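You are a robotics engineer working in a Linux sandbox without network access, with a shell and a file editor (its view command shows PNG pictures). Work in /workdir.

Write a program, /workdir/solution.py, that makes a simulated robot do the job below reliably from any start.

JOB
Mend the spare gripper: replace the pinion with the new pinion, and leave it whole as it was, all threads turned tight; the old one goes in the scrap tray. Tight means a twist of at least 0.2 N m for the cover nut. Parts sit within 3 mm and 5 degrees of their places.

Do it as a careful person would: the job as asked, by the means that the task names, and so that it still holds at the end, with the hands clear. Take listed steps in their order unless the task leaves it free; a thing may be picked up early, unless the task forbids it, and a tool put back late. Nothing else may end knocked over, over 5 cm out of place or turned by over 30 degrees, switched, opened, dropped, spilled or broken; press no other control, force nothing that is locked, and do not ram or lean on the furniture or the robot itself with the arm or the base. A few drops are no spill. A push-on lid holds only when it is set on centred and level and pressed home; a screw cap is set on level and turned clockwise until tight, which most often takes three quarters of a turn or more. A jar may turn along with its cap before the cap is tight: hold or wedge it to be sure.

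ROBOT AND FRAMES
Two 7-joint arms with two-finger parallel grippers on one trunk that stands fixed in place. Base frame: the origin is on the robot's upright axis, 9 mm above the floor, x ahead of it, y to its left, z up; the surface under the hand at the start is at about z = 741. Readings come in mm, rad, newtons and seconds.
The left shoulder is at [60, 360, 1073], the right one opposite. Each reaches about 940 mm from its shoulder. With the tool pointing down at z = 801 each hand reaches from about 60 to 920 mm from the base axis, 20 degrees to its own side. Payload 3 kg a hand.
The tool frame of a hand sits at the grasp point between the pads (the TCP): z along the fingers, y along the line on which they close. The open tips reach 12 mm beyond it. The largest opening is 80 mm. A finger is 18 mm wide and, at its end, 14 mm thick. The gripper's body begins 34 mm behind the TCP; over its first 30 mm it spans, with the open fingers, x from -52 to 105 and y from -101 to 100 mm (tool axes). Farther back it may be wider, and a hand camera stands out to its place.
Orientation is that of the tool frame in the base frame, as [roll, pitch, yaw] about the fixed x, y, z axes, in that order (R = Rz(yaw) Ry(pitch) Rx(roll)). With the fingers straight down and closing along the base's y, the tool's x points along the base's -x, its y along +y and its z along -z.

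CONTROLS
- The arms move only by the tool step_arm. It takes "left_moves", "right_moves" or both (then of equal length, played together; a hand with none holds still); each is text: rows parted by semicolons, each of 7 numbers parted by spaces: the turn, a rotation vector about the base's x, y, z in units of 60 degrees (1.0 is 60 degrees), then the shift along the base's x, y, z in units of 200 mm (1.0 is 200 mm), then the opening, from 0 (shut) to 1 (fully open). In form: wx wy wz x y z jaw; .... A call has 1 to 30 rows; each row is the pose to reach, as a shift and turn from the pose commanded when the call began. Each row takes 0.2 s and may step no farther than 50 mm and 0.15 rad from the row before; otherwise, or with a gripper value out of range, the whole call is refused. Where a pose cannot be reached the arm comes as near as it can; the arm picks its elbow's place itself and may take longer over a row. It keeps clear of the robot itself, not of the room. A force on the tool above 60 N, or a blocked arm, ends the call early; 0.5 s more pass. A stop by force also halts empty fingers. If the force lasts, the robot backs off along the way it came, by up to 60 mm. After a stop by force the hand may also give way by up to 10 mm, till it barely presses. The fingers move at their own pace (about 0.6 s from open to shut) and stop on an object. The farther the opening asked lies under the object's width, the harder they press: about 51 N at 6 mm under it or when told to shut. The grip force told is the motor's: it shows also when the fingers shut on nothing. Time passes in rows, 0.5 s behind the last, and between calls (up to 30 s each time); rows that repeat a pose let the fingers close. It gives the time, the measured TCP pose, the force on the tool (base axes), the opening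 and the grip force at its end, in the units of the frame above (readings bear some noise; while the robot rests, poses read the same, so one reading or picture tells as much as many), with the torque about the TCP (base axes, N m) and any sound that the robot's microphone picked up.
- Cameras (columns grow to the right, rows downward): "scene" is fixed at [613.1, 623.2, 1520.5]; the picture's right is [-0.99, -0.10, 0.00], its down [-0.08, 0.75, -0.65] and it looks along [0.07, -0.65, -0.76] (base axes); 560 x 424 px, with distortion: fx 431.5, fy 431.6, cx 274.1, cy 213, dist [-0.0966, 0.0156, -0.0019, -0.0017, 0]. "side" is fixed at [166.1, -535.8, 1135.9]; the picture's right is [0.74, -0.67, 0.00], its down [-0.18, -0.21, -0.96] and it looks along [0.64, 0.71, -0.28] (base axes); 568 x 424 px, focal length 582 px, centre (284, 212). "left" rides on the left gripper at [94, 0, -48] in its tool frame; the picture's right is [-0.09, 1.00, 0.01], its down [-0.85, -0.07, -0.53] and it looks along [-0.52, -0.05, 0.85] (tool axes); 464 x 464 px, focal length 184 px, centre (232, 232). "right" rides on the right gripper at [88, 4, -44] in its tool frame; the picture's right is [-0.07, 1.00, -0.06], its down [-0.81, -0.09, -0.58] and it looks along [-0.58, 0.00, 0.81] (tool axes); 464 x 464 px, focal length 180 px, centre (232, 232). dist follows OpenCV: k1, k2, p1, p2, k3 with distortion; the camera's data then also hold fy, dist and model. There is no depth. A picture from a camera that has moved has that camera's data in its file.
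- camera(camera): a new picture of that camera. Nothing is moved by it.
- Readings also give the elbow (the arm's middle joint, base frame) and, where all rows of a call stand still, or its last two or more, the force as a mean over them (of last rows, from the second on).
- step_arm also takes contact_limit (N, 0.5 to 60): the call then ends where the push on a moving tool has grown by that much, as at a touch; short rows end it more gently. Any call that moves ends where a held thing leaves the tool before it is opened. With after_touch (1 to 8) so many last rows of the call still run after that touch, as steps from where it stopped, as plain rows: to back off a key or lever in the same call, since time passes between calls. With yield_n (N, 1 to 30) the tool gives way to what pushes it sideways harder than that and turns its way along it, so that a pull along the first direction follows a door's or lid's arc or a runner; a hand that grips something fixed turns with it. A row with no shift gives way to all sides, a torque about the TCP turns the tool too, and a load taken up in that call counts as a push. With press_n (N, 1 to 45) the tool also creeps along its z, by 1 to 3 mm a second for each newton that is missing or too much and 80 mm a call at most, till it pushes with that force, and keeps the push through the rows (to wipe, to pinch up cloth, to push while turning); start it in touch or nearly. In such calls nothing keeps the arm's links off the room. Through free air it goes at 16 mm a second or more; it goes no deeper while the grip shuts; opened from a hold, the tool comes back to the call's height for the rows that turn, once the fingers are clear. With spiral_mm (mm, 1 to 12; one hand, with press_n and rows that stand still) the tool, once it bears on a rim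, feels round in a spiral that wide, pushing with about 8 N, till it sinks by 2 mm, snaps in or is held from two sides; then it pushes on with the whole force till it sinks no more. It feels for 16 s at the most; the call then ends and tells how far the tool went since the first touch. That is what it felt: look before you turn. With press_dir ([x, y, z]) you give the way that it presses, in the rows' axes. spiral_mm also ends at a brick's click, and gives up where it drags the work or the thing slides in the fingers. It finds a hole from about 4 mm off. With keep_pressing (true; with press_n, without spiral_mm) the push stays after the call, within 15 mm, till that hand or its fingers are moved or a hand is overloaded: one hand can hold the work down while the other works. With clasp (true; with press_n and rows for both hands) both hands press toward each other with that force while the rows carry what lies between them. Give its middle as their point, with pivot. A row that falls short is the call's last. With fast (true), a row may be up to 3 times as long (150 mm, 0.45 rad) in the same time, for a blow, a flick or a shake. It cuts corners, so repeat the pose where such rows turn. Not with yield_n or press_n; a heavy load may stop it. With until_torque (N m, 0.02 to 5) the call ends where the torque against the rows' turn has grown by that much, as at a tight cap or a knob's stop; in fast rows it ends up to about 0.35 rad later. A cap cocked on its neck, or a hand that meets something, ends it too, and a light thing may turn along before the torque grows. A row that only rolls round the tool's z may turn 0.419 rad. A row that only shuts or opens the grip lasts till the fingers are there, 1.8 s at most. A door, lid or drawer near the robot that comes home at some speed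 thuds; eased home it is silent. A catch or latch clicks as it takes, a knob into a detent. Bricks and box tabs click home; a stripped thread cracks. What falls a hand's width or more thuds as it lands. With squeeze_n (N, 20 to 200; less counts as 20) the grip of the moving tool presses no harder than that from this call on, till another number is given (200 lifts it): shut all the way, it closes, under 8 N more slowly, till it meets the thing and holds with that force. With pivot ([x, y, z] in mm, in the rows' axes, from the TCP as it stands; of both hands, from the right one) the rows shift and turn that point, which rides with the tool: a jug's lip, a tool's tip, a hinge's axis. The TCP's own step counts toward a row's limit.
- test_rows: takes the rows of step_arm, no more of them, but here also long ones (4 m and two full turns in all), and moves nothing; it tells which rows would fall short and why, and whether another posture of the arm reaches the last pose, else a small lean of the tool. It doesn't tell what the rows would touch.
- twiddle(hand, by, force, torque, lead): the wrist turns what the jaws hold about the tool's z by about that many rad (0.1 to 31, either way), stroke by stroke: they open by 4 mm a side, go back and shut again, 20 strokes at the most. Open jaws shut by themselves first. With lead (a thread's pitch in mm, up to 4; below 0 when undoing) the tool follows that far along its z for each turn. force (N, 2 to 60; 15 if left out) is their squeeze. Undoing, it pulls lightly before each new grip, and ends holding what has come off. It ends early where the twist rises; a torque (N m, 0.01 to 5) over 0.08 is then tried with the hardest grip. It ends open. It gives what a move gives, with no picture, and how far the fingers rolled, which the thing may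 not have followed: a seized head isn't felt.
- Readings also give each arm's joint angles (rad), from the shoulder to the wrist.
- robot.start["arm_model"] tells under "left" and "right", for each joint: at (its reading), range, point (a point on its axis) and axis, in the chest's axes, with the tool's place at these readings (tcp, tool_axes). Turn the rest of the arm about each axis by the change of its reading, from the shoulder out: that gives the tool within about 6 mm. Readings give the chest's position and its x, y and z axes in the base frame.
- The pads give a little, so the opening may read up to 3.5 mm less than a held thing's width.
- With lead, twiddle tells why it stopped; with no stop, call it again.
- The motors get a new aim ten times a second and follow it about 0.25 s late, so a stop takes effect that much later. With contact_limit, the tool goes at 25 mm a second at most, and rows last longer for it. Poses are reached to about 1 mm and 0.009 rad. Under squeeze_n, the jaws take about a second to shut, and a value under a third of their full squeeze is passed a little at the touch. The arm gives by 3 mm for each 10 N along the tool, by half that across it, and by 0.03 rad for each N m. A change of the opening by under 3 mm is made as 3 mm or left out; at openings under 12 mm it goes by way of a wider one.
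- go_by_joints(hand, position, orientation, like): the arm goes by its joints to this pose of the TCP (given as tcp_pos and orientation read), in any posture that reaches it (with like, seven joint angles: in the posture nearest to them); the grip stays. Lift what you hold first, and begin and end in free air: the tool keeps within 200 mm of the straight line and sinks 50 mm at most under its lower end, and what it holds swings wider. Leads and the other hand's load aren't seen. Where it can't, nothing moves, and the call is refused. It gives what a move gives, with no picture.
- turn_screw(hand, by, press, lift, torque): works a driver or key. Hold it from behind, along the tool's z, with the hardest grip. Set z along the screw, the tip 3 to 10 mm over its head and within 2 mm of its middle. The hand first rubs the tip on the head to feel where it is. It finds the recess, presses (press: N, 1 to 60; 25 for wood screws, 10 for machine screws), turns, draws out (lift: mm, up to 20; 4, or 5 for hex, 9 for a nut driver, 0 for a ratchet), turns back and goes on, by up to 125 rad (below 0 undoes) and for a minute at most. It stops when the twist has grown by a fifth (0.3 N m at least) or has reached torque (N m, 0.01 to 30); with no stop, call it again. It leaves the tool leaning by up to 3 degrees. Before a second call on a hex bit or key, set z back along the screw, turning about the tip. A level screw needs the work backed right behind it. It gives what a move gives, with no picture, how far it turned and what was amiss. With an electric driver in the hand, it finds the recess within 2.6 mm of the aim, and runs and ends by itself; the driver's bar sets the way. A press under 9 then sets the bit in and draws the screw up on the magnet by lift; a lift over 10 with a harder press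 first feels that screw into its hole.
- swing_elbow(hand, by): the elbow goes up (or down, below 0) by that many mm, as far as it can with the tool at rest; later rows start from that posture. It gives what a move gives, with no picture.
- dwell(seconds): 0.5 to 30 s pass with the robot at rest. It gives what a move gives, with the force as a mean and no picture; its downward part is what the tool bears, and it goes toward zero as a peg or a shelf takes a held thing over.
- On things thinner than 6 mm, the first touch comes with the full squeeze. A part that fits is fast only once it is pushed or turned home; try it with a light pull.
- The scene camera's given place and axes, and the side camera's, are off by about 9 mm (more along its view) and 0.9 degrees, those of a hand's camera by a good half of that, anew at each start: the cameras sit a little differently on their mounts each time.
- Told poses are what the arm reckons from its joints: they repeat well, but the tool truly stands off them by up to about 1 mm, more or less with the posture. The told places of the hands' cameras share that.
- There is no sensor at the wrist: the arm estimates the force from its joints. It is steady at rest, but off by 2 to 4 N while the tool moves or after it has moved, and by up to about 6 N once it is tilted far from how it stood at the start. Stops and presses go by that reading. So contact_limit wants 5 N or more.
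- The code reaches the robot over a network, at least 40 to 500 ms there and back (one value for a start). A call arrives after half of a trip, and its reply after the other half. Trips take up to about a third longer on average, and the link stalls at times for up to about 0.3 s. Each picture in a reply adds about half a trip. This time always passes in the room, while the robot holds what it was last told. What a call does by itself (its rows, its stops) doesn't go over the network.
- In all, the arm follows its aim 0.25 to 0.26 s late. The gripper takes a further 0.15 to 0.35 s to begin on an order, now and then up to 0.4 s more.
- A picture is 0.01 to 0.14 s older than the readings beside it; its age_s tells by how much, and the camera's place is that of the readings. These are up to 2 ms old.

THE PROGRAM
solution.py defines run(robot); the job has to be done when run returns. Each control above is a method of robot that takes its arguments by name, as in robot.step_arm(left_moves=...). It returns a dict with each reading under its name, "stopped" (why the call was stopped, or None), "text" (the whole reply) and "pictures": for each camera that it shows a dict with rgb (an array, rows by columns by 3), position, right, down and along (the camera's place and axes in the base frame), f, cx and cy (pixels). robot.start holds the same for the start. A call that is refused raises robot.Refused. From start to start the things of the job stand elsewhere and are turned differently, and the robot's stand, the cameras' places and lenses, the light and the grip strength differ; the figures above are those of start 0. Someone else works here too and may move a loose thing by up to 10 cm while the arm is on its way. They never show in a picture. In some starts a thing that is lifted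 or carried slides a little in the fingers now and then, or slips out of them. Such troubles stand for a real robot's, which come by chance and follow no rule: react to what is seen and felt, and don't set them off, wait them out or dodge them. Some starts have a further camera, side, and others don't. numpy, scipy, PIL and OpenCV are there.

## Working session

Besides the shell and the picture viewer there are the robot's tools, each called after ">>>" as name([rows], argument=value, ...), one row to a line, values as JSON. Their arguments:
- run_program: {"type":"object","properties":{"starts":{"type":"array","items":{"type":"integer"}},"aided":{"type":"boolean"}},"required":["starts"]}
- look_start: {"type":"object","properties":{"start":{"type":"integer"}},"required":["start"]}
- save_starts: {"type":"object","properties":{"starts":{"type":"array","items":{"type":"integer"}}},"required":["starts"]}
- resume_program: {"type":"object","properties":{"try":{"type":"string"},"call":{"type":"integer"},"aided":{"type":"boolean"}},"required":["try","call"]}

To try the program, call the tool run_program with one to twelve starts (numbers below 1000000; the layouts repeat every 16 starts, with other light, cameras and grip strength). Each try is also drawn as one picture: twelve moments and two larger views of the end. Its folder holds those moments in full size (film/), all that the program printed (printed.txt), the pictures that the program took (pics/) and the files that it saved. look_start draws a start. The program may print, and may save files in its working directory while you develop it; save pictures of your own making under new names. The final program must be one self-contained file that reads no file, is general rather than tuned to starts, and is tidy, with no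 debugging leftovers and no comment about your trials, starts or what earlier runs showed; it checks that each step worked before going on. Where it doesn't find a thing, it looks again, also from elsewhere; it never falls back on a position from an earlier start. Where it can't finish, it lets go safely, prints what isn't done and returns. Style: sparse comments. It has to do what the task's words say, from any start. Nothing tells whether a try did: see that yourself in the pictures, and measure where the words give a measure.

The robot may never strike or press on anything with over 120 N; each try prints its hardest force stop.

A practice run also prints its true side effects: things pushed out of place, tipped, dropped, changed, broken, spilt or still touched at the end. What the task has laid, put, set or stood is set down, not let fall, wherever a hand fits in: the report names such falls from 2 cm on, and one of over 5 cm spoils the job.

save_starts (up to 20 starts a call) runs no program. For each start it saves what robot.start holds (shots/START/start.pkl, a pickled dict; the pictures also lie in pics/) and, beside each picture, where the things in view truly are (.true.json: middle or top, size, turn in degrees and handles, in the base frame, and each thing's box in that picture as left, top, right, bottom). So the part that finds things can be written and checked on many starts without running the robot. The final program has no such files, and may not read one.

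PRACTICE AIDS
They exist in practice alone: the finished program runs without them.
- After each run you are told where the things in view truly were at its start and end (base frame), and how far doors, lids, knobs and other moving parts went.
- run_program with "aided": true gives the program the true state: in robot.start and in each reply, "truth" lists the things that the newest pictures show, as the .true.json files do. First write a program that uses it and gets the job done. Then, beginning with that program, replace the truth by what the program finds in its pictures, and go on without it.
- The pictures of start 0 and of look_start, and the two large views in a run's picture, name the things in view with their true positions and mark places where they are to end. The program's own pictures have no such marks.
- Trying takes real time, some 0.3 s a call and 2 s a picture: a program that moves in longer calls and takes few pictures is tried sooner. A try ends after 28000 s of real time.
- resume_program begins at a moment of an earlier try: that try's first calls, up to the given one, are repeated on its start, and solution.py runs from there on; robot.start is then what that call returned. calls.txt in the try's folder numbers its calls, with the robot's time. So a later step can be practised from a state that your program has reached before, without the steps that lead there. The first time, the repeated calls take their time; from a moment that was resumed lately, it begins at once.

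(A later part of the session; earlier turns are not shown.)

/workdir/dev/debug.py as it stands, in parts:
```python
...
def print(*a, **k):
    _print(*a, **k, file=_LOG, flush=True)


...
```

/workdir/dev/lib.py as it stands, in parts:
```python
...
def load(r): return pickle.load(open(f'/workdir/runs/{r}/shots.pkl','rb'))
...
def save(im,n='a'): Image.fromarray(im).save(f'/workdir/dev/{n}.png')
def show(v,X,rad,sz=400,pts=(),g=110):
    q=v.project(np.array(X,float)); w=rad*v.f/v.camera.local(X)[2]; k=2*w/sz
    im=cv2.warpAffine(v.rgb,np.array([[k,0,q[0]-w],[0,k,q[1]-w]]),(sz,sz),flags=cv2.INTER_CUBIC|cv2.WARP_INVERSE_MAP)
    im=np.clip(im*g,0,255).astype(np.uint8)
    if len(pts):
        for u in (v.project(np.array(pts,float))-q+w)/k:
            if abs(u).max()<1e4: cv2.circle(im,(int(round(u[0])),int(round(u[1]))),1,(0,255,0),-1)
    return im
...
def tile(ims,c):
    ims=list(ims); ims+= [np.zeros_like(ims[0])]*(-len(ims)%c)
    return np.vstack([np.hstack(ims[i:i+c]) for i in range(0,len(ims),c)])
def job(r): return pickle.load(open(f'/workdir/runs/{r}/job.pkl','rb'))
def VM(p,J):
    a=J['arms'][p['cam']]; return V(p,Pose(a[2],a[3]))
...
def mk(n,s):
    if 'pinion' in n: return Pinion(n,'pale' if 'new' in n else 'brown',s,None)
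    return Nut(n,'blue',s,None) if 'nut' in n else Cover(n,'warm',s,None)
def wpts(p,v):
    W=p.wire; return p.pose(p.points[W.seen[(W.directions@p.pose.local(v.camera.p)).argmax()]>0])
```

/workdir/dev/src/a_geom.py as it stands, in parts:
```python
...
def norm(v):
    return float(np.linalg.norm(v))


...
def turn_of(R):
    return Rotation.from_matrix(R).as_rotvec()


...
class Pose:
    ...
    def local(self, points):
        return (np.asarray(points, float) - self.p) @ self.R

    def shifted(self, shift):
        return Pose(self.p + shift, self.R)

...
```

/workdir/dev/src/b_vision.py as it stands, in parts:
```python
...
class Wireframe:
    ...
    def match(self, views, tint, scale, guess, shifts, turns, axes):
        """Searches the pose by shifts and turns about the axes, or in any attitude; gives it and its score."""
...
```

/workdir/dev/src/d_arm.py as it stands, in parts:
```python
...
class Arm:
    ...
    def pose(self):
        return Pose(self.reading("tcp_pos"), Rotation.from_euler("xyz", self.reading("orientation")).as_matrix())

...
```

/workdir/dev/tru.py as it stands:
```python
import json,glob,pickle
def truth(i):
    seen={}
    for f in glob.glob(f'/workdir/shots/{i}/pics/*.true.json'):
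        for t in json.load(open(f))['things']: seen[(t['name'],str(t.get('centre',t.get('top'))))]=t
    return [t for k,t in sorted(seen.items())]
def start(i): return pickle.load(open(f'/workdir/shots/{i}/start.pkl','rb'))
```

```bash
cd /workdir/dev && sed -i '/global OTHER/d' src/b_vision.py && cat > t3.py <<'E'
from lib import *
import os
out={}
ims=[]
for r in sorted(os.listdir('/workdir/runs')):
    if r[:3] not in('016','017'): continue
    S=load(r);J=job(r);s=J['scale'];seen=set()
    for i,sh in enumerate(S):
        if not sh['part']: continue
        k=str(sh['grip'][0])
        if k not in seen: seen.add(k);continue
        v=VM(sh,J);p=mk(sh['part'],s);g=Pose(*sh['grip'])
        T=[t for t in sh['truth'] if 'centre' in t and norm(v.tool.local(t['centre']))<22]
        if not T: continue
        p.pose=v.tool*g; p.pose=p.pose.shifted(np.array(T[0]['centre'])-p.middle); g0=p.pose;m0=p.middle
        p.pose,sc=p.match([v],g0,(1.5,0.5,3),(0,0.1,0.05),v.tool.R)
        d=(p.middle-m0)@v.tool.R; a=np.degrees(turn_of(p.pose.R@g0.R.T)@v.tool.R)
        out.setdefault(sh['part'][-10:] if 'pin' in sh['part'] else sh['part'][-3:],[]).append(np.r_[d,a[1:],sc])
        if len(ims)<24: ims.append(show(v,m0,70 if sh['part']=='cover' else 32,220,wpts(p,v)))
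for k,v in out.items():
    v=np.array(v);print(k,len(v),'mean',v.mean(0),'sd',v.std(0),'\n   min',v.min(0),'max',v.max(0))
save(tile(ims,8))
E
OMP_NUM_THREADS=1 python t3.py
python - <<'E'
from tru import *
import numpy as np
for i in range(16):
    try: T={t['name']:t for t in truth(i)}
    except Exception as e: continue
    if 'gripper leaflet' not in T: print(i,T.keys());continue
    L=T['gripper leaflet'];c=np.array(T['gear cover']['centre']);a=np.radians(L['yaw']+90)
    R=np.array([[np.cos(a),-np.sin(a)],[np.sin(a),np.cos(a)]])
    print(i,c,'leaf',np.array(L['centre'])-c,L['yaw'],L['size'],'pin',np.array(T['new pinion']['centre'])[:2]-c[:2],'in leaf',((np.array(T['new pinion']['centre'])-L['centre'])[:2]@R).round(),'tray',(np.array(T['scrap tray']['centre'])[:2]-c[:2]).round(),((np.array(T['scrap tray']['centre'])-L['centre'])[:2]@R).round())
E
```

```text
nut 48 mean [-2.16 -0.08  1.21 -1.71 -0.76  0.5 ] sd [0.81 0.5  0.84 1.7  3.65 0.04] 
   min [-4.16 -1.   -0.33 -3.29 -8.98  0.34] max [-0.68  1.26  3.34  6.29  5.39  0.56]
ver 25 mean [-0.79 -0.04  0.52  1.15  0.03  0.5 ] sd [0.66 0.55 0.82 0.58 0.16 0.04] 
   min [-1.93 -0.91 -0.8   0.34 -0.2   0.43] max [0.31 1.19 1.96 2.29 0.42 0.56]
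old pinion 13 mean [-0.21 -0.05  0.4  -1.42 -0.02  0.46] sd [0.78 0.66 1.14 1.02 1.04 0.03] 
   min [-1.79 -0.97 -1.92 -3.55 -1.91  0.42] max [0.95 1.   1.88 1.05 1.64 0.54]
new pinion 13 mean [-0.97  0.01  0.43  1.82 -0.36  0.43] sd [0.95 0.51 0.73 2.07 1.26 0.03] 
   min [-3.09 -0.69 -0.41 -2.36 -2.46  0.37] max [1.14 1.12 2.08 5.63 1.59 0.47]
0 [704.  82. 814.] leaf [251. -18.  55.] -98.0 [405.0, 186.0, 256.0] pin [  67. -283.] in leaf [-145. -288.] tray [ 61. 204.] [-219.  193.]
1 dict_keys(['cover nut', 'gear cover', 'new pinion', 'scrap tray inside'])
2 [641. -31. 817.] leaf [244.  76.  72.] -86.0 [434.0, 199.0, 274.0] pin [ -29. -226.] in leaf [-293. -282.] tray [-18. 263.] [-248.  205.]
3 dict_keys(['cover nut', 'gear cover', 'new pinion', 'scrap tray', 'scrap tray inside'])
4 [657.  19. 819.] leaf [230. 124.  69.] -76.0 [443.0, 203.0, 280.0] pin [  85. -151.] in leaf [-207. -232.] tray [-85. 154.] [-298.  105.]
5 dict_keys(['cover nut', 'gear cover', 'new pinion', 'scrap tray', 'scrap tray inside'])
6 [672. -35. 824.] leaf [270. -53.  58.] -95.0 [414.0, 190.0, 261.0] pin [ 103. -198.] in leaf [-154. -159.] tray [ 76. 213.] [-216.  248.]
7 dict_keys(['cover nut', 'gear cover', 'new pinion', 'scrap tray', 'scrap tray inside'])
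8 [697. -25. 817.] leaf [ 221. -109.   69.] -96.0 [440.0, 202.0, 278.0] pin [ -88. -200.] in leaf [-298. -123.] tray [-84. 294.] [-345.  369.]
9 dict_keys(['cover nut', 'gear cover', 'new pinion', 'scrap tray inside'])
10 dict_keys(['cover nut', 'gear cover', 'new pinion', 'scrap tray', 'scrap tray inside'])
11 [637.  15. 829.] leaf [233.  65.  70.] -89.0 [440.0, 202.0, 278.0] pin [ -54. -113.] in leaf [-290. -173.] tray [ 22. 278.] [-207.  217.]
12 dict_keys(['cover nut', 'gear cover', 'new pinion', 'scrap tray', 'scrap tray inside'])
13 dict_keys(['cover nut', 'gear cover', 'new pinion', 'scrap tray', 'scrap tray inside'])
14 dict_keys(['cover nut', 'gear cover', 'new pinion', 'scrap tray', 'scrap tray inside'])
15 [ 678. -116.  820.] leaf [228. -88.  71.] -109.0 [450.0, 206.0, 284.0] pin [ -48. -190.] in leaf [-228. -186.] tray [-122.  245.] [-439.  201.]
```

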